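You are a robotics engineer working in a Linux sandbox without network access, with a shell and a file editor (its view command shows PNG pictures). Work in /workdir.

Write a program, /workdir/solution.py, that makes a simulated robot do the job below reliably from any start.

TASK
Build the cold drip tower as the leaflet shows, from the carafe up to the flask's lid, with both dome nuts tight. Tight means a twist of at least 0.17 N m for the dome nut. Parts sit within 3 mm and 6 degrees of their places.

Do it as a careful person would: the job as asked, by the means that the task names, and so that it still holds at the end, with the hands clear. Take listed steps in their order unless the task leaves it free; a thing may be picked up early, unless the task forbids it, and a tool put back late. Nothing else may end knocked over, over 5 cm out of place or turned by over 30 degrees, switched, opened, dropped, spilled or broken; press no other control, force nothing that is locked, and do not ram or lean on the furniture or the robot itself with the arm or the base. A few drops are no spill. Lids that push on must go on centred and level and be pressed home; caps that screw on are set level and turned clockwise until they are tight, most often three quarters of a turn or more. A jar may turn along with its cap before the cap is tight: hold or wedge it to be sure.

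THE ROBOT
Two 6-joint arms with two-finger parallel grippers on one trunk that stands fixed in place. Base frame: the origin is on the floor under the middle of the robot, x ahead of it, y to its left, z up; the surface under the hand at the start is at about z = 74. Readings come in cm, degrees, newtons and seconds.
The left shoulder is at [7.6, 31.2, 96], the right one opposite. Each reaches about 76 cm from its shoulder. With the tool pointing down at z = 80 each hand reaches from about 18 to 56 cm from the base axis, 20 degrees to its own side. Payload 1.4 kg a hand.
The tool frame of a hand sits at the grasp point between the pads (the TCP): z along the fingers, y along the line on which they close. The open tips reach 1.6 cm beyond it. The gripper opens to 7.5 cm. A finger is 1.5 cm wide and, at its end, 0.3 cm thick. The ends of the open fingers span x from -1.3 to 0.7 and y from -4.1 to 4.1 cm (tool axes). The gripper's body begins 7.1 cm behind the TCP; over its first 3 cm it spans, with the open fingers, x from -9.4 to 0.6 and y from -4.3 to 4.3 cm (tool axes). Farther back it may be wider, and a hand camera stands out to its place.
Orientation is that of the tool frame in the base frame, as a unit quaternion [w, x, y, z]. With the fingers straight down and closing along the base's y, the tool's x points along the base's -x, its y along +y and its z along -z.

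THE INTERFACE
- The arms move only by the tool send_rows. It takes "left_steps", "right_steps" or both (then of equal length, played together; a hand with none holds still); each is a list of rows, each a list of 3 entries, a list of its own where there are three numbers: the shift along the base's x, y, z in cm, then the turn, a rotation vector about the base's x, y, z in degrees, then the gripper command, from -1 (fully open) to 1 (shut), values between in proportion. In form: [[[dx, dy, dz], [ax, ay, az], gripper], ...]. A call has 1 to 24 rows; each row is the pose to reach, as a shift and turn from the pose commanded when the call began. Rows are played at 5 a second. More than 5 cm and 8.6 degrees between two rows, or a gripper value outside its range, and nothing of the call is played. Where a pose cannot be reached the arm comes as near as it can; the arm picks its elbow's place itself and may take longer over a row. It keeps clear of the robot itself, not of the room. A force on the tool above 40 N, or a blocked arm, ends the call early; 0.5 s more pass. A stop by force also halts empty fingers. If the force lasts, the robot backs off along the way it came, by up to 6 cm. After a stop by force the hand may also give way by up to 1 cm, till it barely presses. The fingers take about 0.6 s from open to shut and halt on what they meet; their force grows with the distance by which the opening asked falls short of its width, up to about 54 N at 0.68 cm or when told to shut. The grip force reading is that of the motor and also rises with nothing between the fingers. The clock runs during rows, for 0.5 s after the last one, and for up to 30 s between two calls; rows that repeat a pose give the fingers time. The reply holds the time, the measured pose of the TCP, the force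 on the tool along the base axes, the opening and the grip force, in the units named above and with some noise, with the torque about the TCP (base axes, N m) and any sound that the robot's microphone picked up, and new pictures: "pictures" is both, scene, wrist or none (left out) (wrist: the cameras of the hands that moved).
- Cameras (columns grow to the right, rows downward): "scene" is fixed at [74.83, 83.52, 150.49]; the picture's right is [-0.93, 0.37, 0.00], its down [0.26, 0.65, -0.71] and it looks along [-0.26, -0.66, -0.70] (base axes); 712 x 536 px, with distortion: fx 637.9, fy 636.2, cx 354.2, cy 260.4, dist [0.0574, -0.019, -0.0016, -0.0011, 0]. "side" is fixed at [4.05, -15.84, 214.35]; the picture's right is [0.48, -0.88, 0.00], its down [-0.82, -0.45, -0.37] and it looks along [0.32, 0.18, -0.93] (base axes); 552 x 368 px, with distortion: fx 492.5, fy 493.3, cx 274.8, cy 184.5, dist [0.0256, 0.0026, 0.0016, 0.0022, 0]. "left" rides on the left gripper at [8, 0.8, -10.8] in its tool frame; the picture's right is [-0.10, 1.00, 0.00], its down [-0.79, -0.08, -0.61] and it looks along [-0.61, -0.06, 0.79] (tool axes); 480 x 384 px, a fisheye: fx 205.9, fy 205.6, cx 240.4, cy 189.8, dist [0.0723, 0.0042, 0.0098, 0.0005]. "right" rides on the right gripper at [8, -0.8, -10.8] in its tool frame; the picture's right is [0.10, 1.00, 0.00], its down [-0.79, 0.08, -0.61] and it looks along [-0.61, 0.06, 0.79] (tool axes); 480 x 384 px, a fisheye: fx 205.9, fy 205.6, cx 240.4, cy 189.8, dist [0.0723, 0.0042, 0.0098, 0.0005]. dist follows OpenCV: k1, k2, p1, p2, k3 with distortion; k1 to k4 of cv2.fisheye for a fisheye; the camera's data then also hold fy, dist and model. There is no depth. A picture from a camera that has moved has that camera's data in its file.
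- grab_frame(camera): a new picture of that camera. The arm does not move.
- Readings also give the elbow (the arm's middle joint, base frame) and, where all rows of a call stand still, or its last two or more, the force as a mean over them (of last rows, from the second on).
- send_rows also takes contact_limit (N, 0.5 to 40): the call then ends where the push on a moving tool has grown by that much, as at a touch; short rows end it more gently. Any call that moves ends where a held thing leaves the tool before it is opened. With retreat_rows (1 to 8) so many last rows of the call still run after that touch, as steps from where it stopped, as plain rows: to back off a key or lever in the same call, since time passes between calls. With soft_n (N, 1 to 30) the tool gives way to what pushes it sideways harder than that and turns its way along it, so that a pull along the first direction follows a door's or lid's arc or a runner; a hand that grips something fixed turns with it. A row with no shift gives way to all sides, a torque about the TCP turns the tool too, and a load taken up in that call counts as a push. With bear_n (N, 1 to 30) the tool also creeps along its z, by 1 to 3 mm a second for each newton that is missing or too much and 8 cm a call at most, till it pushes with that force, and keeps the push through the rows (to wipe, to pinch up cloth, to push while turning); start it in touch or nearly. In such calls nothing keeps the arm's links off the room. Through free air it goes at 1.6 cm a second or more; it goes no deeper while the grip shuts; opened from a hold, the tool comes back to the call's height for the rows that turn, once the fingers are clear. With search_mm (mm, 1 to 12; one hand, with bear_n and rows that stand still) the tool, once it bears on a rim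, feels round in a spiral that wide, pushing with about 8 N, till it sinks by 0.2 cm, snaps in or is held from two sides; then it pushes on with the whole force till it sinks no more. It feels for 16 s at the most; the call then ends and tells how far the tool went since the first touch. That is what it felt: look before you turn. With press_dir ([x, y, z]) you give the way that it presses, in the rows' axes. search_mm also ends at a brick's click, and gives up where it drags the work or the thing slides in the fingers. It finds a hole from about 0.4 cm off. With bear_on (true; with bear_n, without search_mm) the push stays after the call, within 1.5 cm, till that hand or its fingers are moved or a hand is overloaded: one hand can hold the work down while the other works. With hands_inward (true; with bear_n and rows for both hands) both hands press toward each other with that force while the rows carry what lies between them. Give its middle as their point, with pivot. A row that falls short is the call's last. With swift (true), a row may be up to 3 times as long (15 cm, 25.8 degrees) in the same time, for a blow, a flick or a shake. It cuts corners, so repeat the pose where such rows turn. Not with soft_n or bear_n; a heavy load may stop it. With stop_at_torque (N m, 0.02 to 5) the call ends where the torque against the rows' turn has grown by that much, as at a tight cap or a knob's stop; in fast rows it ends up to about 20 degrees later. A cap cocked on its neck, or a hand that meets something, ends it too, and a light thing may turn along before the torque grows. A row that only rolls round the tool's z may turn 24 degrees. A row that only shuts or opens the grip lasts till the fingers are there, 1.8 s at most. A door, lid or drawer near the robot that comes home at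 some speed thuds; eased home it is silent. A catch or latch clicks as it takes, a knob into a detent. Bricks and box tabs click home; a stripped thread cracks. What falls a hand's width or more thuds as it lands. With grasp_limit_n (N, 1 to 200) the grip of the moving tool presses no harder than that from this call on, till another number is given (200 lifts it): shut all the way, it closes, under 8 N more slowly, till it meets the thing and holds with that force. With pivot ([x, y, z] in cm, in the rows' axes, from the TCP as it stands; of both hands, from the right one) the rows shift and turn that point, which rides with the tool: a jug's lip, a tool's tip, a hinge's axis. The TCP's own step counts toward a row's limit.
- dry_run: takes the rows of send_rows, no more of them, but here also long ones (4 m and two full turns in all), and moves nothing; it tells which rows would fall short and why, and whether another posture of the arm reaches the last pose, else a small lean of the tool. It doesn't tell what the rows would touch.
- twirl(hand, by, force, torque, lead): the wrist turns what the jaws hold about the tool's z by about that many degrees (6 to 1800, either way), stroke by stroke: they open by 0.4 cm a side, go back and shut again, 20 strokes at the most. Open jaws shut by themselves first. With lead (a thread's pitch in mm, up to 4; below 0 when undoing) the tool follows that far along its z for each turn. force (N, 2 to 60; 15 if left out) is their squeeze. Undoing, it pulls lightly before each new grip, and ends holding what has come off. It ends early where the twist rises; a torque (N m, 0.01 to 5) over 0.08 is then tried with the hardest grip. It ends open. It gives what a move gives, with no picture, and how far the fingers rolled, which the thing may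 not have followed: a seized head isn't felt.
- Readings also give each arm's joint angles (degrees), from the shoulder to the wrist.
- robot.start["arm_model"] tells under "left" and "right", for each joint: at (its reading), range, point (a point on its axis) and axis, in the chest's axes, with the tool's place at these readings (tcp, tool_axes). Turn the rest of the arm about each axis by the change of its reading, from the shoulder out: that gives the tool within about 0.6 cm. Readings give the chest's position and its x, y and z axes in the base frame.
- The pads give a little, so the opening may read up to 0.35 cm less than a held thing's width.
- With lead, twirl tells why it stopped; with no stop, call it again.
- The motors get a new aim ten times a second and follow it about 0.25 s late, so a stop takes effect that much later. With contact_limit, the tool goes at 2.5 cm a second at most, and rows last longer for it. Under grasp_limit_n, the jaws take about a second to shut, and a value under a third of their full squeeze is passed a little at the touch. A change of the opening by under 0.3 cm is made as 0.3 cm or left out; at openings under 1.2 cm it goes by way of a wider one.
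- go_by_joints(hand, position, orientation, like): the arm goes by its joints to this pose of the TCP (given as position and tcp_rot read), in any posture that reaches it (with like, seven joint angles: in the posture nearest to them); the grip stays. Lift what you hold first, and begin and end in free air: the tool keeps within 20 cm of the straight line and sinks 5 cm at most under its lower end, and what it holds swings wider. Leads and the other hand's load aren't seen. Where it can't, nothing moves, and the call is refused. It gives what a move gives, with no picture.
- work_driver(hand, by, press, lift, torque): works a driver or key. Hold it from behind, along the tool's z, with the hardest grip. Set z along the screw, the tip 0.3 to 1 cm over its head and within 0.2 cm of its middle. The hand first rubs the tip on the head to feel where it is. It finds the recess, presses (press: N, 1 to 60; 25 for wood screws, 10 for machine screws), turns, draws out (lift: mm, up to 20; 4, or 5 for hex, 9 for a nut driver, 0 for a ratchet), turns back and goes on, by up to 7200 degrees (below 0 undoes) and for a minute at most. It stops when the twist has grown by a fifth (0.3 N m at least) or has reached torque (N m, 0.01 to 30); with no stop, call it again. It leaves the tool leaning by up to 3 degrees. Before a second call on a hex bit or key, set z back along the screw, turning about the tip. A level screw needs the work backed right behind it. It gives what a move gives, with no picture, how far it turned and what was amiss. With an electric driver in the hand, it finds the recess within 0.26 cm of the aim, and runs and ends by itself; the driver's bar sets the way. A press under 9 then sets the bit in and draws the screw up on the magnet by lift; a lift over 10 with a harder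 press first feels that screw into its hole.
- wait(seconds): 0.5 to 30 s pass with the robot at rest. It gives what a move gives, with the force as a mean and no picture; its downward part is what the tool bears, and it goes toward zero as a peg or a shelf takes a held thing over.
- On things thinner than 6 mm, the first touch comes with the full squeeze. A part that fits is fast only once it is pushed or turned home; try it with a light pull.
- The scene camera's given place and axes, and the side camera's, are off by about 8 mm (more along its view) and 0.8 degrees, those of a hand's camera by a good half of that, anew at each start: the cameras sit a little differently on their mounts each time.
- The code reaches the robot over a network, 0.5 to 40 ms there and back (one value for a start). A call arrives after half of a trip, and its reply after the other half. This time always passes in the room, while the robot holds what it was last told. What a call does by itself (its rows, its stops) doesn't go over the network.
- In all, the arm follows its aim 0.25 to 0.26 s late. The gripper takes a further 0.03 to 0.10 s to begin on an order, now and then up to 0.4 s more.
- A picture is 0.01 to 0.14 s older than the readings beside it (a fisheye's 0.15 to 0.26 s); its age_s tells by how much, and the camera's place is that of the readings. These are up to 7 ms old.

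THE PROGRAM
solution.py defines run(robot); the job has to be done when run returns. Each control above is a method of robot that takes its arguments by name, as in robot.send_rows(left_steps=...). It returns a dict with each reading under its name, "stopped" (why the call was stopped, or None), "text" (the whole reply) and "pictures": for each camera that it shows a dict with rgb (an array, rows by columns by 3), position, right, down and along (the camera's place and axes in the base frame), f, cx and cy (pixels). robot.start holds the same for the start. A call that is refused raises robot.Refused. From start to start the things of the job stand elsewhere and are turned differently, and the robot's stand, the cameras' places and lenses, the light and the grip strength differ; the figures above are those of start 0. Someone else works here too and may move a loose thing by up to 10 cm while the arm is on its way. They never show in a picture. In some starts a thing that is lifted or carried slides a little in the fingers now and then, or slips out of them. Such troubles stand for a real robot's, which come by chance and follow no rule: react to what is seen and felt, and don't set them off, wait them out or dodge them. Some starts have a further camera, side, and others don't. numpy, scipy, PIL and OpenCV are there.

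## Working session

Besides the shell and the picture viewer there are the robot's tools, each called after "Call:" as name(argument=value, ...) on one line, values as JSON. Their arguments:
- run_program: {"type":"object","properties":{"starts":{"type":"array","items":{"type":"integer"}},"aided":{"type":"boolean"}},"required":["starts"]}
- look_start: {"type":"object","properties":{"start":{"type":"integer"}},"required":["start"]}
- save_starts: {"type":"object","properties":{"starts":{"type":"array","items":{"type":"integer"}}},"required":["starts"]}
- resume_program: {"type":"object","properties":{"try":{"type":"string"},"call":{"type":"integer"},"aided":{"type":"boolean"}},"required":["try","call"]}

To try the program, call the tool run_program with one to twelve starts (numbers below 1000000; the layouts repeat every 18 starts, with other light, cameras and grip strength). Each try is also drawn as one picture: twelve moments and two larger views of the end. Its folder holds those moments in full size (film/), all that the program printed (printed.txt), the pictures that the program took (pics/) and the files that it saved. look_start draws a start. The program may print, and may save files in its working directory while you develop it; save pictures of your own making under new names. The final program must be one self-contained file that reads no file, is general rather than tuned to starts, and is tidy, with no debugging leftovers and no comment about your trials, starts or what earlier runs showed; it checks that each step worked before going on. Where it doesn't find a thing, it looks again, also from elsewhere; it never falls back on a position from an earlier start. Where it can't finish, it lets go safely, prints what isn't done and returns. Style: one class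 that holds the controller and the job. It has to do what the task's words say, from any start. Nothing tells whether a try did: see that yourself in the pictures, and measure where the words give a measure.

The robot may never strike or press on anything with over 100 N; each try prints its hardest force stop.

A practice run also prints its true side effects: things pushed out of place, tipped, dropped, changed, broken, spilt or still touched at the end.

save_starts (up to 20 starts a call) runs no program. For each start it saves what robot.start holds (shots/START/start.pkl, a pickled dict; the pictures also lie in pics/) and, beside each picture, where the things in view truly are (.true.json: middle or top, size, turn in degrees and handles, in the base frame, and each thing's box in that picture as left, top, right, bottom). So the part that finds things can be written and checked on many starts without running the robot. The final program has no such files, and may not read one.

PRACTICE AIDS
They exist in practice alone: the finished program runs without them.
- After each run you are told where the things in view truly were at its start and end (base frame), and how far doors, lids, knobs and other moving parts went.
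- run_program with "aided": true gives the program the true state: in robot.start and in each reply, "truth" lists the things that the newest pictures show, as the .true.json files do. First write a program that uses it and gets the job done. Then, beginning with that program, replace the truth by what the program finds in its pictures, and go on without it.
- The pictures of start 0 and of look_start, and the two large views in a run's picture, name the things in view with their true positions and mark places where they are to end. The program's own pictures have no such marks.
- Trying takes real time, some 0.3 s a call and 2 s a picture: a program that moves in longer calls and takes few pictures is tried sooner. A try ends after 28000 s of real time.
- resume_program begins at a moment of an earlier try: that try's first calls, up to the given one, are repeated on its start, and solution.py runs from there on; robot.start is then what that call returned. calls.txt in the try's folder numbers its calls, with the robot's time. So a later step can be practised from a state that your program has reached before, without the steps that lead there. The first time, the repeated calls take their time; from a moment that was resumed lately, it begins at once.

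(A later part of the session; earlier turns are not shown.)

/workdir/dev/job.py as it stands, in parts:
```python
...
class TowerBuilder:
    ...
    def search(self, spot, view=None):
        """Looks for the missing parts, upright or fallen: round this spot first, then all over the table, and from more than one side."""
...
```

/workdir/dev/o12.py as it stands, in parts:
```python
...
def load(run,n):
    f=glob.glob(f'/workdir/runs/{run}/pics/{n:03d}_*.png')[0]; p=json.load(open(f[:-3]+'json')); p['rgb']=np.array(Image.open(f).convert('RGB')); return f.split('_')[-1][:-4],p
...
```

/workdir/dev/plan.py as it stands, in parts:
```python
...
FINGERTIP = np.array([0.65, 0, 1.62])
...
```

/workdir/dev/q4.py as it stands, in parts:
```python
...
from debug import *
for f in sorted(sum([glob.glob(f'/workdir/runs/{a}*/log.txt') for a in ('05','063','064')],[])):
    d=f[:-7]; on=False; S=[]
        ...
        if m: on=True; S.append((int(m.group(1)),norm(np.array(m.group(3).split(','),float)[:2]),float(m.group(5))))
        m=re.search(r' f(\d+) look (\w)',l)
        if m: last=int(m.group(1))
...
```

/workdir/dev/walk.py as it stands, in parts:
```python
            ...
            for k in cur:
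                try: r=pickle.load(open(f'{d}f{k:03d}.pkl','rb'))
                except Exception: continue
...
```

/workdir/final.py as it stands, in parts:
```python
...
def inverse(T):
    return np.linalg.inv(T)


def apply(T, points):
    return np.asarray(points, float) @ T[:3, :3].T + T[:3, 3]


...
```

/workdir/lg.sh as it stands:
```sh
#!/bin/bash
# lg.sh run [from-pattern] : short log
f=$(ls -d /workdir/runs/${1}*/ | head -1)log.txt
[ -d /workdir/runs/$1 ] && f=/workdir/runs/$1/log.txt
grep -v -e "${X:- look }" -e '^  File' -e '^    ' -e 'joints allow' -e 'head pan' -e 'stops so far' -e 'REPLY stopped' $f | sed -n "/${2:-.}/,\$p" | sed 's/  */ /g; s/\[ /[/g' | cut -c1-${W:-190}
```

View /workdir/v/s.png

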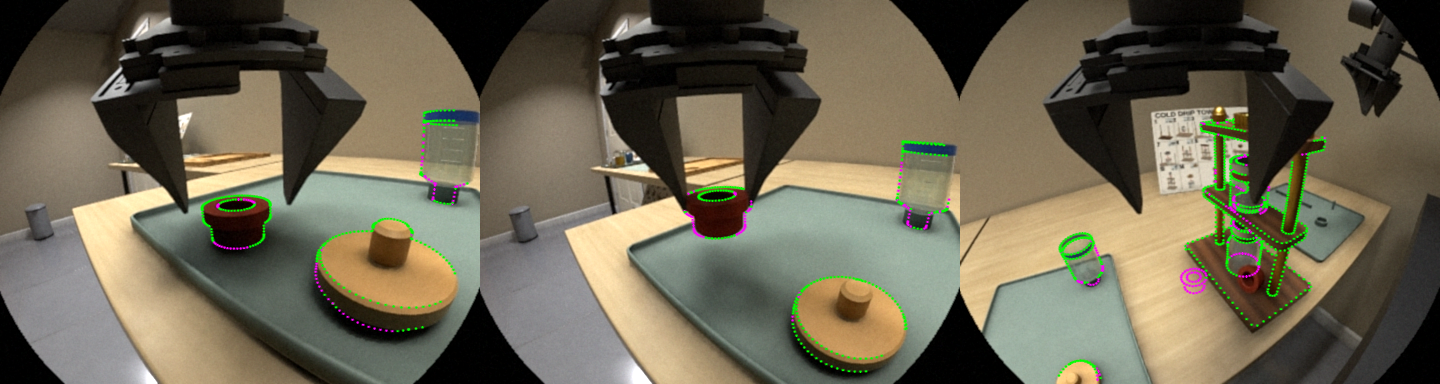

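```bash
cd /workdir/dev; cat > creep.py <<'E'
import sys,re,glob
from debug import *
from collections import defaultdict
out=defaultdict(list)
for f in sorted(sum([glob.glob(f'/workdir/runs/{a}*/log.txt') for a in sys.argv[1:]],[])):
    d=f[:-7]; name=None; last=None; fr=[]
    def grip(k,name):
        r=pickle.load(open(f'{d}f{k:03d}.pkl','rb'))
        for n,T,h in r['things']:
            if h and n==name: return inverse(r['tools'][h])@T
    for l in open(f):
        m=re.search(r' f(\d+) look (\w)',l)
        if m: last=int(m.group(1)); fr.append(last)
        m=re.search(r'\] seat (\w+)',l)
        if m: name=m.group(1); first=last; fr=[]
        if name and (len(fr)>=6 or 'TROUBLE' in l):
            if fr:
                try:
                    a,b=grip(first,name),grip(fr[-1],name)
                    if a is not None and b is not None:
                        fa,fb=apply(inverse(a),FINGERTIP),apply(inverse(b),FINGERTIP)
                        out[name].append((fb[2]-fa[2],np.degrees(np.arccos(np.clip(a[:3,2]@b[:3,2],-1,1))),fa[2],d.split('/')[3].replace('start','')))
                except Exception as e: pass
            name=None
for n,v in out.items():
    A=np.array([x[:3] for x in v]); print(n,len(v),'tip at %.2f'%np.median(A[:,2]),'median slide %.2f'%np.median(A[:,0]),'big:',[(round(x[0],1),round(x[1]),x[3]) for x in v if abs(x[0])>0.3 or x[1]>7])
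E
python3 creep.py 051 055 059 063 064 067 | sed 's/np.float64//g; s/[()]//g' | cut -c1-700; grep -n "def grasp_frame" -A14 plan.py; cd ..; X=zzzz ./lg.sh 067_start232 "pick seal" | head -34 | cut -c1-170
```

```text
carafe 67 tip at 3.01 median slide -0.01 big: [0.3, 1, '055_79', 0.3, 3, '067_229', 0.4, 3, '067_236']
collar 67 tip at 0.54 median slide -0.02 big: [0.6, 1, '055_79', 0.5, 2, '059_137']
shelf 130 tip at -0.71 median slide 0.03 big: []
beaker 67 tip at 3.43 median slide -0.02 big: [0.7, 3, '063_1010', 0.8, 2, '063_205']
filter 67 tip at 3.01 median slide 0.05 big: [0.5, 1, '055_54', 0.4, 2, '059_123', 0.4, 2, '059_127', 0.3, 8, '059_131']
dish 67 tip at 0.63 median slide -0.00 big: [0.4, 3, '055_79']
spacer 134 tip at 5.85 median slide 0.00 big: [2.1, 4, '055_69', 1.0, 1, '059_134']
nut 128 tip at 0.22 median slide -0.02 big: [-0.2, 40, '051_38', 0.5, 35, '051_52', 0.5, 1, '055_67']
valve 55 tip at 2.37 median slide -0.00 big: []
seal 54 tip at 1.25 median slide -0.01 big: [0.3, 2, '051_44', 0.4, 1, '059_133', 0.6, 1, '063_206']
flask 56 tip at 4.91 median slide 0.00 big: [0.7, 2, '055_69', 0.3, 2, '063_208']
lid 53 tip at 1.69 median slide -0.01 big: []
310:def grasp_frame(how, height, tilt):
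311-    """The tool's pose in a part's frame, coming from the part's -x."""
312-    if how.depth:
313-        axes = tool_axes(0, tilt)
314-        return pose(axes, height * UP - axes @ (FINGERTIP - [0.5 + 0.45 * how.depth, 0, how.depth]))
315-    along = how.along + np.interp(tilt, (-12, 0, 18, 30, 55, 90), (-0.85, -0.6, -0.25, 0, 0, 0.7))
316-    return fingertips_at([0.032 * tilt - 0.85 if how.inside else along, 0, height], 0, tilt)
317-
318-
319-def standoff(thing, grasp):
320-    """The pose above a grasp from which the fingertips just clear the thing."""
321-    axis = thing.T[:3, 2] if thing.name == 'shelf' or thing.holder else UP
322-    top = (apply(thing.T, thing.shape.outer.corners) @ axis).max()
323-    return shifted(grasp, (top + 2.8 - grasp[:3, 3] @ axis) * axis)
324-
[687 1013s] pick seal left az 93 tilt 38 worst 1.1 [24.12 42.27 74.47]
[690 1023s] f283 look l lid:0.87/1.0/67 seal:0.87/0.8/144 err[-0.02 0.08 0.1 ] lean 0.1/0
[693 1026s] f284 look l lid:0.80/1.0/87 seal:0.79/0.8/151 err[-0.03 0.11 0.1 ] lean 0.1/0
[698 1032s] f285 look l lid:0.89/1.0/62 seal*:0.85/0.8/121 err[0.02 0.46 -0.08] lean 0.8/0
[698 1032s] gap 4.0 grip moved [-0.31 -0.05 0.22 -0.22 -0.29 -0.14]
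[698 1032s] seat seal
[703 1049s] f286 look l shel:0.97/0.9/89 spac:-? shel:-? base:1.00/0.9/10 valv:0.92/0.9/114 seal*:0.85/0.6/118 err[0.31 -0.1 -0.03] lean 1.3/1
[704 1049s] f287 look r shel:0.93/0.8/94 shel:0.90/0.8/80 base:0.99/0.8/23 spac:0.88/0.9/44 valv:0.92/0.9/60 seal*:0.86/0.6/44 err[0.17 0.02 0.06] lean 1.1/1
[704 1049s] miss [1.31 -0.8 -4.88 1.09 0.05 -0. ] true [-1.34 0.74 4.75] 1 F [0.3, -1.0, 0.1] lag [-0.04 0. -0.13] gap 4.0
[706 1051s] f288 look l shel:0.95/0.9/78 spac:-? shel:-? base:-? valv:0.84/0.9/113 seal*:0.82/0.4/118 err[0.18 0.03 0.04] lean 0.7/0
[707 1051s] f289 look r shel:0.92/0.8/94 shel:0.92/0.8/76 base:0.94/0.8/23 spac:0.89/0.9/44 valv:0.83/0.9/61 seal*:0.84/0.5/41 err[0.15 0.06 0.07] lean 0.6/0
[707 1051s] miss [0.04 -0.16 -3.09 0.59 0.05 -0. ] true [-0.04 0.05 2.95] 0 F [0.6, -0.4, 0.9] lag [0.05 -0.11 -0.16] gap 4.0
[709 1053s] f290 look l shel:0.93/0.9/81 spac:-? shel:-? base:1.00/0.9/10 valv:0.80/0.8/95 seal*:0.79/0.4/118 err[0.21 -0.03 -0.01] lean 0.1/0
[710 1053s] f291 look r shel:0.91/0.8/94 shel:0.88/0.8/75 base:0.99/0.8/23 spac:0.84/0.9/44 valv:0.88/0.9/43 seal*:0.85/0.6/40 err[0.2 0.08 -0.01] lean 0.1/0
[710 1053s] miss [-0.11 -0.09 -2.21 -0.09 0.01 0. ] true [0.06 -0.04 2.15] 0 F [0.4, 0.0, 0.2] lag [-0.01 -0.14 -0.23] gap 4.0
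[712 1055s] f292 look l shel:0.93/0.9/88 spac:-? shel:-? base:1.00/0.9/10 valv:0.76/0.9/92 seal*:0.85/0.6/117 err[0.19 0. 0. ] lean 0.6/1
[713 1055s] f293 look r shel:0.91/0.8/95 shel:0.90/0.8/75 base:0.99/0.8/23 spac:0.91/0.9/44 valv:0.96/0.9/37 seal*:0.87/0.6/39 err[0.18 0.02 0.01] lean 0.6/1
[713 1055s] miss [0.01 -0.03 -1.73 -0.43 -0.41 0. ] true [-0.04 -0.03 1.65] 1 F [0.2, -0.1, 0.8] lag [-0.03 -0.15 0.01] gap 4.0
[715 1057s] f294 look l shel:0.96/0.9/94 spac:-? shel:-? base:1.00/0.9/10 valv:0.62/0.9/97? seal*:0.82/0.5/94 err[0.16 0.03 -0.01] lean 0.2/1
[716 1057s] f295 look r shel:0.93/0.8/94 shel:0.88/0.8/75 base:0.94/0.8/23 spac:0.93/0.9/44 valv:0.76/0.9/34 seal*:0.87/0.5/27 err[0.14 0.05 0. ] lean 0.1/1
[716 1057s] miss [-0.06 0.05 -1.23 0.1 0.09 -0. ] true [0.06 -0.13 1.15] 1 F [3.6, -0.4, 5.2] lag [-0.07 -0.09 -0.47] gap 4.0
[717 1059s] let go
[720 1061s] f296 look l shel:0.93/0.9/135 spac:0.90/1.0/62 shel:0.92/0.8/65 base:0.99/0.8/18 valv:0.70/0.9/74 err[0.17 -0.01 -0.06] lean 1.0/0
[721 1061s] f297 look r shel:0.95/0.8/95 shel:0.89/0.8/75 base:0.94/0.8/22 spac:0.86/0.9/44 valv:0.91/0.9/32 err[0.18 -0.01 -0.06] lean 1.0/0
[721 1061s] check seal:0.90/0.8/50 err[0.13 0.06 0.01] lean 0.6/1
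[721 1061s] miss [-0.04 0.03 -1.25 -0.45 -0.33 0. ] true [0.07 -0.13 1.15] 1 F [1.4, -1.6, 0.7] lag [-0.27 0.05 0.11] gap 5.77
[724 1065s] f299 look l shel:0.88/0.9/88 spac:-? shel:-? base:0.93/0.5/13 valv:0.77/0.9/58 seal:0.74/0.7/116 err[0.12 0.08 -0. ] lean 0.4/1
[725 1065s] f300 look r shel:0.91/0.8/93 shel:0.91/0.8/74 base:0.98/0.8/20 spac:0.86/0.9/44 valv:0.89/1.0/35 seal:0.78/0.7/50 err[0.13 0.08 -0. ] lean 0.4/1
[725 1065s] miss [-0.04 0.02 -1.24 -0.14 -0.41 0. ] true [0.07 -0.13 1.15] 1 F [-0.1, -1.4, 0.8] lag [-0.09 -0.03 0.33] gap 3.03
[726 1066s] press 13.0 tilt 24 3.0
[729 1072s] f301 look l shel:0.91/0.9/81 spac:-? shel:-? base:0.95/0.6/13 valv:0.58/0.8/52 seal:0.80/0.9/87 err[0.16 0.02 0.1 ] lean 6.4/8
[730 1072s] f302 look r shel:0.94/0.8/92 shel:0.90/0.8/74 base:0.98/0.8/20 spac:0.89/0.9/44 valv:0.97/0.9/30 seal:0.78/0.8/49 err[0.15 0.02 0.08] lean 6.8/8
[730 1072s] miss [-0.08 0.06 -0.53 4.17 5.31 -0. ] true [-0.03 -0.03 0.35] 8 F [-5.8, 3.0, -4.4] lag [-0.03 -0.2 -0.06] gap 3.0
[733 1074s] f303 look l shel:0.94/0.8/80 spac:-? shel:-? base:0.92/0.5/12 valv:0.72/0.9/37 seal:0.78/0.9/100 err[0.15 0.02 0.07] lean 7.0/8
```

```bash
cd /workdir; for r in runs/0[56]*; do grep -h "Stopped\|but " $r/printed.txt 2>/dev/null | cut -c1-70 | sed "s|^|$(basename $r | sed 's/start//') |"; done; ls -d runs/0[56]* | wc -l; sed -n 325,505p dev/plan.py
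```

```text
050_34 Stopped: no hand can take the nut to its place. Not done: nut, nut, va
050_35 Stopped: right hand out of reach, approached as far as the arm can. No
050_43 Stopped: no hand can take the shelf to its place. Not done: shelf, nut
051_38 Stopped: no hand can take the nut to its place. Not done: nut, valve, 
051_41 Stopped: cannot find: beaker. Not done: carafe, collar, shelf, beaker,
051_45 Stopped: the valve is not where it was. Not done: valve, seal, flask, 
051_49 Stopped: no hand can take the shelf to its place. Not done: shelf, nut
051_50 Stopped: cannot find: carafe. Not done: carafe, collar, shelf, beaker,
051_52 Stopped: there is no place to put the nut down. Not done: nut, valve, 
051_61 Stopped: no hand can take the shelf to its place. Not done: shelf, nut
055_54 Stopped: there is no place to put the lid down. Not done: lid
055_55 Stopped: cannot find the base. Not done: spacer, shelf, nut, nut, valv
055_67 Stopped: cannot find the base. Not done: nut, valve, seal, flask, lid
059_135 Stopped: no hand can take the nut to its place. Not done: nut, valve, 
059_137 Stopped: no hand can take the nut to its place. Not done: nut, valve, 
060_1010 Stopped: the right hand finds no free way. Not done: spacer, spacer, s
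063_205 Stopped: no hand can take the spacer to its place. Not done: spacer, s
063_210 Stopped: the nut is not where it was. Not done: nut, valve, seal, flas
064_220 Stopped: cannot find: nut. Not done: nut, nut, valve, seal, flask, lid
067_235 Stopped: no hand can take the seal to its place. Not done: seal, flask
95

def backed(T, distance):
    return shifted(T, -distance * toward(azimuth_of(T)))


def leaving(thing, how, T):
    """The poses by which a hand withdraws from a part that it has let go."""
    up = raised(T, how.rise)
    return [up] if how is SHELF_END or how.depth else [up, backed(up, min(thing.shape.radius, 3) + 2.5)]


def pick_stations(thing, how, grasp):
    above = standoff(thing, grasp)
    return [(grasp, how.width)] * how.inside + [(T, how.opened) for T in (grasp, (grasp + above) / 2, above, raised(grasp, 4.5))]


def seat_stations(thing, how, T, step):
    way_down = [hovering(step, T, height) for height in np.linspace(step.entry + 2, step.short, 2 + int(step.entry / 2))]
    way_off = way_down[-1:] + leaving(thing, how, way_down[-1])
    return [(A, how.released) for A in way_off[:1]] + [(A, how.width) for A in way_down] + [(A, how.released) for A in way_off[1:]]


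def best_pose(side, candidates, stations_of, scene):
    """The most comfortable of these tool poses, with a liking for those that point away from the shoulder."""
    best = -9.0, None
    aside = [abs(wrap(azimuth_of(T) - heading(T[:3, 3] - SHOULDERS[side]))) / 90 + abs(T[2, 1]) for T in candidates]
    for k in np.argsort(aside):
        if aside[k] < 1.2 and 3 - aside[k] > best[0]:
            score = ease(side, stations_of(candidates[k]), scene)
            score -= aside[k] * np.clip(score - 1, 0.1, 1)
            best = max(best, (score, candidates[k]), key=lambda pair: pair[0])
    return best


def seat_pose(side, thing, how, grip, step, scene):
    """The best pose of the tool that puts a thing, which it holds at this grip, in its place."""
    candidates = [place_of(step) @ spin @ inverse(grip) for spin in (SPINS if thing.shape.round else SPINS[::24])]
    return best_pose(side, candidates, lambda T: seat_stations(thing, how, T, step), scene)


def grasps_on(thing, hows, sides, scene):
    """The ways in which these hands can take a thing where it lies, the best first."""
    options = []
    for how, side in itertools.product(hows, sides):
        across = max(abs(heading(thing.T[:3, 3] - SHOULDERS[side])) - 40, 0) / 50
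        for (rank, tilt), (level, height) in itertools.product(enumerate(how.tilts), enumerate(how.heights)):
            grasps = [thing.T @ spin @ grasp_frame(how, height, tilt) for spin in (SPINS[::24] if how is SHELF_END else SPINS)]
            for choice in [grasps] if thing.shape.round else [[T] for T in grasps]:
                picking, T = best_pose(side, choice, lambda T: pick_stations(thing, how, T), scene)
                if picking > 0:
                    options.append(Record(thing=thing, how=how, side=side, grasp=inverse(thing.T) @ T,
                                          picking=min(picking, trust(how, height, tilt)), dislike=0.1 * rank + 0.4 * level + across))
    return sorted(options, key=lambda option: option.dislike - min(option.picking, 2))


def plan_transfer(options, step, scene):
    """The one of these grasps that best suits both the thing where it lies and its place."""
    best = Record(score=-9.0, worst=-9.0)
    for option in options:
        if min(option.picking, 2) - option.dislike > best.score:
            seating, _ = seat_pose(option.side, option.thing, option.how, inverse(option.grasp), step, scene)
            worst = min(option.picking, seating)
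            score = min(worst, 2) + 0.1 * max(option.picking, seating) - 0.3 - option.dislike * np.clip(worst, 0.2, 1)
            if score > best.score:
                best = Record(score=score, worst=worst, aside=None, meeting=None, **vars(option))
    return best


def known_table(trays):
    """The corners of what is table for certain: no nearer than the trays, and no farther out."""
    corners = np.vstack([apply(tray.T, tray.shape.outer.corners) for tray in trays])
    return corners[:, :2].min(0), np.array([np.inf, corners[:, 1].max()])


def inset(points, table):
    """How far all these points keep within the edges of the known table."""
    return min((points[..., :2] - table[0]).min(), (table[1] - points[..., :2]).min())


def spots_for(thing, others, trays, holders):
    """Free places, some way apart, where a part can stand for a while, the handiest first."""
    points = balls_of(others)[:, :3]
    if thing.name in ('valve', 'flask'):
        return [home for name, home in holders if name == thing.name]
    if thing.name == 'shelf':
        spots = [tray_frame(trays[1]) @ pose(yaw(90 + angle), [x, 0, RIB_TOP]) for x in RIB_PAIRS for angle in (0, 12, -12, 24, -24)]
    else:
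        points, table, spots = np.vstack([points, ridges_of(trays, holders)[:, :3]]), known_table(trays), []
        for cell in table_cells((24, -44), (66, 54), 1.5):
            on_tray = min(beyond(tray, cell) for tray in trays) < 0
            if on_tray or inset(thing.shape.outer.corners + cell - [2, 0, 0], table) > 0:
                spots.append(pose(None, cell + on_tray * TRAY_FLOOR * UP))
    gaps = [beyond(body(thing.name, T), points).min() for T in spots]
    costs = [norm((T[:2, 3] - [42, 0]) * [1, 0.3]) - 2 * min(gap, 5) for T, gap in zip(spots, gaps)]
    chosen = []
    for k in np.argsort(costs, kind='stable'):
        if gaps[k] > 1.5 and all(thing.name == 'shelf' or pose_distance(spots[k], T) > 3.5 for T in chosen):
            chosen.append(spots[k])
    return chosen


def steps_aside(name, spots, leans):
    return [step_aside(name, spot, lean) for lean in leans for spot in spots[:100]]


def meeting_place(holds, scene):
    """A pose over the table, low and little leaned, for a part that each hand has at its (pose in the part's frame, gap) pairs."""
    random, places = np.random.default_rng(2), []
    side = next(iter(holds))
    for *point, swerve, tilt, roll in random.uniform([28, -28, TABLE + 12, -70, 0, -100], [54, 38, TABLE + 48, 70, 100, 100], (6000, 6)):
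        place = pose(tool_axes(heading(point - SHOULDERS[side]) + swerve, tilt, roll), point) @ inverse(holds[side][0][0])
        joints = {hand: posture(hand, place @ stations[0][0]) for hand, stations in holds.items()}
        if all(arm and arm.margin > 15 for arm in joints.values()):
            wrists = sum(np.abs(arm.angles[3:]).sum() for arm in joints.values())
            overhang = max(EDGE_GAP - inset(place[:3, 3], scene.table), 0)
            places.append((point[2] + lean_of(place) / 4 + wrists / 12 + 3 * overhang, place, joints))
    for _, place, joints in sorted(places, key=lambda entry: entry[0])[:300]:
        balls = {hand: np.vstack([scene.balls, np.c_[link_balls(joints[OTHER[hand]])]]) + [0, 0, 0, 3] for hand in holds}
        if all(ease(hand, [(place @ T, gap) for T, gap in holds[hand]], varied(scene, balls=balls[hand])) > 2 for hand in holds):
            return place
    return None


def parting(T):
    """The pose to which a hand draws back along its fingers."""
    return T @ pose(None, [0, 0, -8])


def plan_pass(options, sides, step, scene):
    """The one of these grasps from which the other hand can best take a part over in the air, and how and where it does."""
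    how, thing, passes = HANDLING[step.name], body(step.name, np.eye(4)), []

    @lru_cache(maxsize=None)
    def seating(side, tilt, height, spin):
        comfort, _ = seat_pose(side, thing, how, inverse(SPINS[spin] @ grasp_frame(how, height, tilt)), step, scene)
        return max(comfort if side in sides else 0, 0.3 * thing.shape.round)

    for option in options:
        giver, taker = option.side, OTHER[option.side]
        for (rank, tilt), height, spin in itertools.product(enumerate(how.tilts), how.heights, range(0, len(SPINS), 2)):
            worst = min(option.picking, trust(how, height, tilt), seating(taker, tilt, height, spin * (not thing.shape.round)))
            grasp = SPINS[spin] @ grasp_frame(how, height, tilt)
            holds = {taker: [(T, how.opened) for T in (grasp, raised(grasp, 2), standoff(thing, grasp), parting(standoff(thing, grasp)))],
                     giver: [(option.grasp, option.how.width), (option.grasp, option.how.released),
                             (parting(option.grasp), option.how.released)]}
            pairs = [(hold, holds[giver][0]) for hold in holds[taker][:3]] + [((grasp, how.width), hold) for hold in holds[giver][:2]]
            for a, b in pairs:
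                worst = worst if worst < 0.25 else min(worst, hands_apart((taker, *a), (giver, *b)))
            if worst >= 0.25:
                passes.append((worst - 0.05 * rank - 0.2 * option.dislike, worst, option, grasp, holds))
    for _, worst, option, grasp, holds in sorted(passes, key=lambda entry: -entry[0])[:24:2]:
        place = meeting_place(holds, scene)
        if place is not None:
            return Record(worst=min(worst, 0.8), aside=None, meeting=Record(place=place, grasp=grasp), **vars(option))
    return Record(worst=-9.0)


def plan_relay(options, spots, sides, step, scene):
    """The grasp and the spot by which a part gets to where it can be taken for its step."""
    best, tries = Record(worst=0.0, aside=None), 0
    for aside in steps_aside(step.name, spots, (0, 12, -8, 24) if step.name == 'shelf' else (0,)):
        first = plan_transfer(options[:12], aside, scene)
        if first.worst > best.worst + 0.1:
            thing = body(step.name, aside.support.T)
            onward = plan_transfer(grasps_on(thing, [HANDLING[step.name]], sides, scene), step, scene).worst
            if onward < min(first.worst, 0.5) and step.name == 'shelf' and tries < 3:
                onward = max(onward, plan_pass(grasps_on(thing, [SHELF_END], SIDES, scene)[:4], sides, step, scene).worst - 0.2)
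            best = max(best, varied(first, worst=min(first.worst, onward), aside=aside), key=lambda plan: plan.worst)
            tries += 1
        if best.worst > 1 or tries == 12:
            break
    return best


def plan_rake(shelf, tray, scene):
    """The hand, its pose with the shut fingertips in a shelf's hole, and the pull that draws it nearer, clear of the ribs."""
    side, hole = nearer_side(shelf.T[:3, 3]), apply(shelf.T, 0.55 * UP)
    x, y, _ = apply(inverse(tray_frame(tray)), hole)
    pull = tray_frame(tray)[:3, :3] @ [min(RIB_PAIRS[1] - 1.5 - x, -3.5), 2 * RIB_SPAN * np.sign(y) * (abs(y) > 8.5) - y, 0]
    pull *= min(8 / norm(pull), 1)
    poses = [fingertips_at(hole, heading(hole - SHOULDERS[side]), tilt) for tilt in range(36, 60)]
```

```bash
cd /workdir; ls; grep -n "HANDLING" -A22 dev/plan.py | head -80
```

```text
dev
final.py
go.sh
lg.sh
mk.py
pics
runs
shots
solution.py
start0
tr.sh
v
205:HANDLING = dict(
206-    carafe=handling(5.84, (3.2,), (45, 40, 52, 33), 20, 0.55),
207-    collar=handling(5.0, (0.7,), (36, 42, 30, 24), 20, 0.9),
208-    shelf=handling(2.7, (-0.65, -0.45), (27, 30, 23, 33, 36, 39), 200, 1.0, rise=3.0, slack=-1.9),
209-    beaker=handling(5.6, (3.6,), (45, 40, 52, 33), 20, 1.2),
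210-    filter=handling(1.38, (3.2,), (26, 32, 20), 20, 5.5, rise=3.5, slack=0.6),
211-    dish=handling(5.8, (0.7,), (36, 42, 30, 24), 20, 0.65, short=0.25),
212-    spacer=handling(1.58, (6.0, 4.5), (45, 52, 38, 60), 15, 1.0),
213-    nut=handling(2.4, (0.35,), (36, 42, 30), 20, 1.0, short=0.65),
214-    valve=handling(4.96, (2.5,), (40, 46, 33), 25, 2.17),
215-    seal=handling(4.42, (1.35,), (38, 44, 32), 5, 1.46, short=1.1),
216-    flask=handling(5.78, (5.0, 3.6), (48, 55, 42), 35, 1.9, press=15),
217-    lid=handling(1.56, (1.8,), (44, 49, 38), 35, 0.65, press=5))
218-SHELF_END = handling(5.78, (0.1, 0.4), (30, 38, 20, 46, 52, 58, 10), 200, 1.0, rise=3.0, along=-7.3)
219-ANY_TILT = (36, 27, 45, 18, 9, 0, -6, -12, 54, 63, 72)
220-
221-# How wide a fallen part is where it can be taken, and at which of its heights that is.
222-GIRTHS = dict(carafe=(5.84, 2.8, 1.6, 4.2), beaker=(5.6, 3.0, 4.5), flask=(5.78, 4.5, 6.5), spacer=(1.58, 2.5, 4.0), collar=(5.0, 1.5),
223-              dish=(5.8, 1.15), filter=(4.74, 0.3), seal=(3.52, 0.7), lid=(5.88, 1.0), valve=(4.96, 3.05), nut=(2.4, 0.6))
224-
225-# Fingers that spread in a shelf's hole hold it firmly only while they are so deep in it that their gap stays under this.
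226-DEEP_GAP = 2.78
227-
--
242:    entry = ROD_TOP - height if on == 'base' and name != 'carafe' else HANDLING[name].entry
243-    return Record(name=name, support=[thing for thing in tower if thing.name == on][-1],
244:                  offset=np.array([rod * ROD_SPAN, 0, height]), entry=entry, short=HANDLING[name].short,
245-                  leeway=0.6 if entry > 10 else 0.4 if name == 'seal' else 0.3,
246-                  slack=0.7 if rod else 0.4, skew=14 if name in ('nut', 'seal') else 5,
247-                  leans=((entry - 2.4, entry + 1.6), (0, 10 * (name == 'shelf'))), footing=np.zeros(2))
248-
249-
250-def step_aside(name, T, lean=0):
251-    """The step that stands a part here for the time being; it may be let go leaning on its edge."""
252-    footing = np.minimum(SHAPES[name].outer.corners[:, :2].max(0), RIB_SPAN)
253-    return Record(name=name, support=Record(T=T), offset=np.zeros(3), entry=1.5, short=0.3, leans=((0,), (lean,)), footing=footing)
254-
255-
256-def place_of(step):
257-    return pose(yaw(heading(step.support.T[:3, 0])), apply(step.support.T, step.offset))
258-
259-
260-def tower_at(site, count):
261-    """So many parts of the tower as the leaflet has them, from a base at this site up."""
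262-    tower = [body('base', site)]
263-    while len(tower) < count:
264-        step = next_step(tower)
265-        tower.append(body(step.name, place_of(step)))
266-    return tower
--
287:    how = HANDLING[thing.name]
288-    if fallen(thing):
289-        width, *heights = GIRTHS[thing.name]
290-        tilts = [tilt + sign * lean_of(thing.T) for tilt in (25, 40, 10, -5, 52) for sign in (1, -1)]
291-        return [varied(handling(width, heights, tilts, how.squeeze, how.entry, rise=3.0), press=how.press, depth=depth)
292-                for depth in (1.2, 0.7, 0.3)]
293-    if thing.name == 'shelf':
294-        return [SHELF_END, varied(how, heights=(-0.5, 0.1), tilts=(27, 18, 34, 41))]
295-    return [varied(how, tilts=ANY_TILT)]
296-
297-
298-def trust(how, height, tilt):
299-    """How far a grip can be relied on, on the scale of comfort: a shelf tips on fingers that are steep or shallow in it."""
300-    if how.inside:
301-        return np.interp(tilt, (30, 33, 39, 45), (3, 0.8, 0.4, 0.25)) * (1 if height < -0.3 else 0.2)
302-    return 2 * how.depth if how.depth else 3.0
303-
304-
305-def fingertips_at(point, azimuth, tilt):
306-    axes = tool_axes(azimuth, tilt)
307-    return pose(axes, point - axes @ FINGERTIP)
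308-
309-
--
455:    how, thing, passes = HANDLING[step.name], body(step.name, np.eye(4)), []
456-
457-    @lru_cache(maxsize=None)
458-    def seating(side, tilt, height, spin):
459-        comfort, _ = seat_pose(side, thing, how, inverse(SPINS[spin] @ grasp_frame(how, height, tilt)), step, scene)
460-        return max(comfort if side in sides else 0, 0.3 * thing.shape.round)
```

```bash
cd /workdir; sed -n 175,204p dev/plan.py; sed -n 268,345p dev/plan.py; grep -n "seal\|valve" dev/shapes.py
```

```text
def easing(count):
    """How much of a move is done after each of so many rows, if it starts and ends gently."""
    t = np.arange(1, count + 1) / count
    return t * t * (3 - 2 * t)


def eased_steps(poses, strides):
    """Rows along a path that slow down at its ends and corners."""
    rows = []
    for A, B, stride in zip(poses, poses[1:], np.broadcast_to(strides, len(poses) - 1)):
        twist = twist_between(A, B)
        count = max(1, int(np.ceil(1.5 * max(norm(twist[:3]) / stride, norm(twist[3:]) / 8))))
        rows += [twisted(A, twist * share) for share in easing(count)]
    return rows


# ---------------------------------------------------------------- how each part is handled


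def handling(width, heights, tilts, squeeze, entry, rise=1.0, slack=1.4, short=0.0, press=0.0, along=0.1):
    """The fingertips reach down to one of these heights on a part, where it is so wide, and lean by one of the tilts.

    The part first touches its seat when it is entry above it. The fingers bring it to within short, press it, open by
    slack and rise. With a slack below zero they hold it from within."""
    return Record(width=width, heights=heights, tilts=tilts, squeeze=squeeze, entry=entry, rise=rise, short=short, press=press,
                  along=along, depth=None, inside=slack < 0, released=min(OPEN, width + slack),
                  opened=min(OPEN, width + (2.2 if slack > 0 else slack)))



def hovering(step, T, height):
    """The tool's pose that has a part so high over its place, from the pose T that has it there.

    Round the tops of the rods a shelf leans about its long axis, which leaves its holes in line and adds to the reach."""
    place, lean, axis = place_of(step), np.interp(height, *step.leans), toward(azimuth_of(T) + 90)
    if not step.footing.any():
        axis = place[:3, 0] * np.sign(place[:3, 0] @ axis)
    edge = norm(axis @ place[:3, 1::-1] * step.footing) * np.sin(np.radians(abs(lean)))
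    return raised(about(place[:3, 3], -lean * axis) @ T, height + edge)


def makeshifts(thing, cramped=False):
    """The ways to hold a part that serve for moving it to a handier place. On a fallen one the fingertips reach a depth past its axis.

    Where the part stands cramped, the fingers open less and take it higher up."""
    if cramped and thing.shape.round:
        return [varied(how, opened=min(how.opened, how.width + 1.0), heights=[height + 0.4 * (not how.depth) for height in how.heights])
                for how in makeshifts(thing)]
    how = HANDLING[thing.name]
    if fallen(thing):
        width, *heights = GIRTHS[thing.name]
        tilts = [tilt + sign * lean_of(thing.T) for tilt in (25, 40, 10, -5, 52) for sign in (1, -1)]
        return [varied(handling(width, heights, tilts, how.squeeze, how.entry, rise=3.0), press=how.press, depth=depth)
                for depth in (1.2, 0.7, 0.3)]
    if thing.name == 'shelf':
        return [SHELF_END, varied(how, heights=(-0.5, 0.1), tilts=(27, 18, 34, 41))]
    return [varied(how, tilts=ANY_TILT)]


def trust(how, height, tilt):
    """How far a grip can be relied on, on the scale of comfort: a shelf tips on fingers that are steep or shallow in it."""
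    if how.inside:
        return np.interp(tilt, (30, 33, 39, 45), (3, 0.8, 0.4, 0.25)) * (1 if height < -0.3 else 0.2)
    return 2 * how.depth if how.depth else 3.0


def fingertips_at(point, azimuth, tilt):
    axes = tool_axes(azimuth, tilt)
    return pose(axes, point - axes @ FINGERTIP)


def grasp_frame(how, height, tilt):
    """The tool's pose in a part's frame, coming from the part's -x."""
    if how.depth:
        axes = tool_axes(0, tilt)
        return pose(axes, height * UP - axes @ (FINGERTIP - [0.5 + 0.45 * how.depth, 0, how.depth]))
    along = how.along + np.interp(tilt, (-12, 0, 18, 30, 55, 90), (-0.85, -0.6, -0.25, 0, 0, 0.7))
    return fingertips_at([0.032 * tilt - 0.85 if how.inside else along, 0, height], 0, tilt)


def standoff(thing, grasp):
    """The pose above a grasp from which the fingertips just clear the thing."""
    axis = thing.T[:3, 2] if thing.name == 'shelf' or thing.holder else UP
    top = (apply(thing.T, thing.shape.outer.corners) @ axis).max()
    return shifted(grasp, (top + 2.8 - grasp[:3, 3] @ axis) * axis)


def backed(T, distance):
    return shifted(T, -distance * toward(azimuth_of(T)))


def leaving(thing, how, T):
    """The poses by which a hand withdraws from a part that it has let go."""
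    up = raised(T, how.rise)
    return [up] if how is SHELF_END or how.depth else [up, backed(up, min(thing.shape.radius, 3) + 2.5)]


def pick_stations(thing, how, grasp):
    above = standoff(thing, grasp)
    return [(grasp, how.width)] * how.inside + [(T, how.opened) for T in (grasp, (grasp + above) / 2, above, raised(grasp, 4.5))]


def seat_stations(thing, how, T, step):
    way_down = [hovering(step, T, height) for height in np.linspace(step.entry + 2, step.short, 2 + int(step.entry / 2))]
    way_off = way_down[-1:] + leaving(thing, how, way_down[-1])
    return [(A, how.released) for A in way_off[:1]] + [(A, how.width) for A in way_down] + [(A, how.released) for A in way_off[1:]]

109:    seal=shape(lathe('red', (1.76, 0), (1.76, 1.46), (2.21, 1.46), (2.21, 2.25)) + [bore(1.21, 2.25, 'red')]),
111:    valve=shape(lathe('brass', (0.1, 0), (0.72, 1.45), (1.97, 1.45), (1.97, 2.17), (2.48, 2.17), (2.48, 4)) + [bore(1.84, 4, 'brass')]),
116:HOLDERS = dict(spacer=cone(0.4, 0, 0.4, 3.0, None), valve=cone(1.7, 0, 1.7, 1.45, None), flask=cone(1.7, 0, 1.7, 1.75, None))
120:               seal=(73, 180), lid=(144,), valve=(38, 90, 180), nut=(90, 180))
```

```bash
cd /workdir; grep -n "FINGERTIP\b" dev/*.py | grep "=" | head -5; grep -n "def finger\|def hand_\|FINGER" dev/arm.py dev/plan.py dev/shapes.py | head -20; cat dev/o1.py; cat dev/r1.py; ls runs/067_start235 | head -30
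```

```text
dev/creep.py:21:                        fa,fb=apply(inverse(a),FINGERTIP),apply(inverse(b),FINGERTIP)
dev/e9.py:4:            poses += [thing.T @ pose(yaw(angle))""","""        spare = thing.shape.height - apply(inverse(thing.grip), FINGERTIP)[2]
dev/final_060.py:1005:FINGERTIP = np.array([0.65, 0, 1.62])
dev/final_060.py:1629:        poses = [raised(about(apply(tool, FINGERTIP), angle * tool[:3, 1]) @ thing.T, -drop)
dev/job.py:209:        poses = [raised(about(apply(tool, FINGERTIP), angle * tool[:3, 1]) @ thing.T, -drop)
dev/plan.py:235:FINGERTIP = np.array([0.65, 0, 1.62])
dev/plan.py:305:def fingertips_at(point, azimuth, tilt):
dev/plan.py:307:    return pose(axes, point - axes @ FINGERTIP)
dev/plan.py:314:        return pose(axes, height * UP - axes @ (FINGERTIP - [0.5 + 0.45 * how.depth, 0, how.depth]))
dev/shapes.py:124:def hand_shape(side, gap):
dev/shapes.py:144:def finger_outline(gap):
import os; os.environ['OMP_NUM_THREADS']=os.environ['OPENBLAS_NUM_THREADS']='1'
from debug import *
import sys
def desc(p):
    if p.worst<=0: return f'NONE {p.worst:.2f}'
    T=p.thing.T@p.grasp
    return f'{p.side} az {azimuth_of(T):.0f} tilt {180-lean_of(T):.0f} depth {p.how.depth} worst {p.worst:.2f} picking {p.picking:.2f} '+('END ' if p.how is SHELF_END else '')+(f'aside {p.aside.support.T[:3,3]} {p.aside.leans[1]}' if p.aside else '')+(f'meet {p.meeting.place[:3,3]} lean {lean_of(p.meeting.place):.0f}' if p.meeting else '')
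if __name__=='__main__':
  for path in sys.argv[1:]:
    b=offline('/workdir/runs/'+path+'.pkl')
    step=next_step(b.tower); t=time.time()
    p=b.plan_from_table(step)
    print(path,step.name,[x.T[:3,3] for x in b.things if x.name==step.name and not among(x,b.tower)],desc(p),'%.1fs'%(time.time()-t))
# regression of plans with the present arm model
from o1 import *
for run in sys.argv[1:]:
    out=[]; t=time.time()
    for k in range(15):
        p=f'/workdir/runs/{run}/state_{k}.pkl'
        if not os.path.exists(p): p=f'/workdir/runs/{run}/state_survey.pkl' if k==0 else None
        if not p: continue
        b=offline(p); step=next_step(b.tower); pl=b.plan_from_table(step)
        s=f'{step.name[:4]}:{pl.worst:.1f}'+('a' if pl.worst>0 and pl.aside else 'm' if pl.worst>0 and pl.meeting else '')
        if step.name=='nut' and pl.worst>0:
            try: st=widest_stroke(pl.side,place_of(step),b.obstacles(None,pl.thing)); s+=f'({st.span})'
            except RuntimeError as e: s+='(NONE)'
        out.append(s)
    print(run,' '.join(out),'%.0fs'%(time.time()-t),flush=True)
calls.txt
f000.pkl
f001.pkl
f002.pkl
f003.pkl
f004.pkl
f005.pkl
f006.pkl
f007.pkl
f008.pkl
f009.pkl
f010.pkl
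f011.pkl
f012.pkl
f013.pkl
f014.pkl
f015.pkl
f016.pkl
f017.pkl
f018.pkl
f019.pkl
f020.pkl
f021.pkl
f022.pkl
f023.pkl
f024.pkl
f025.pkl
f026.pkl
f027.pkl
f028.pkl
```

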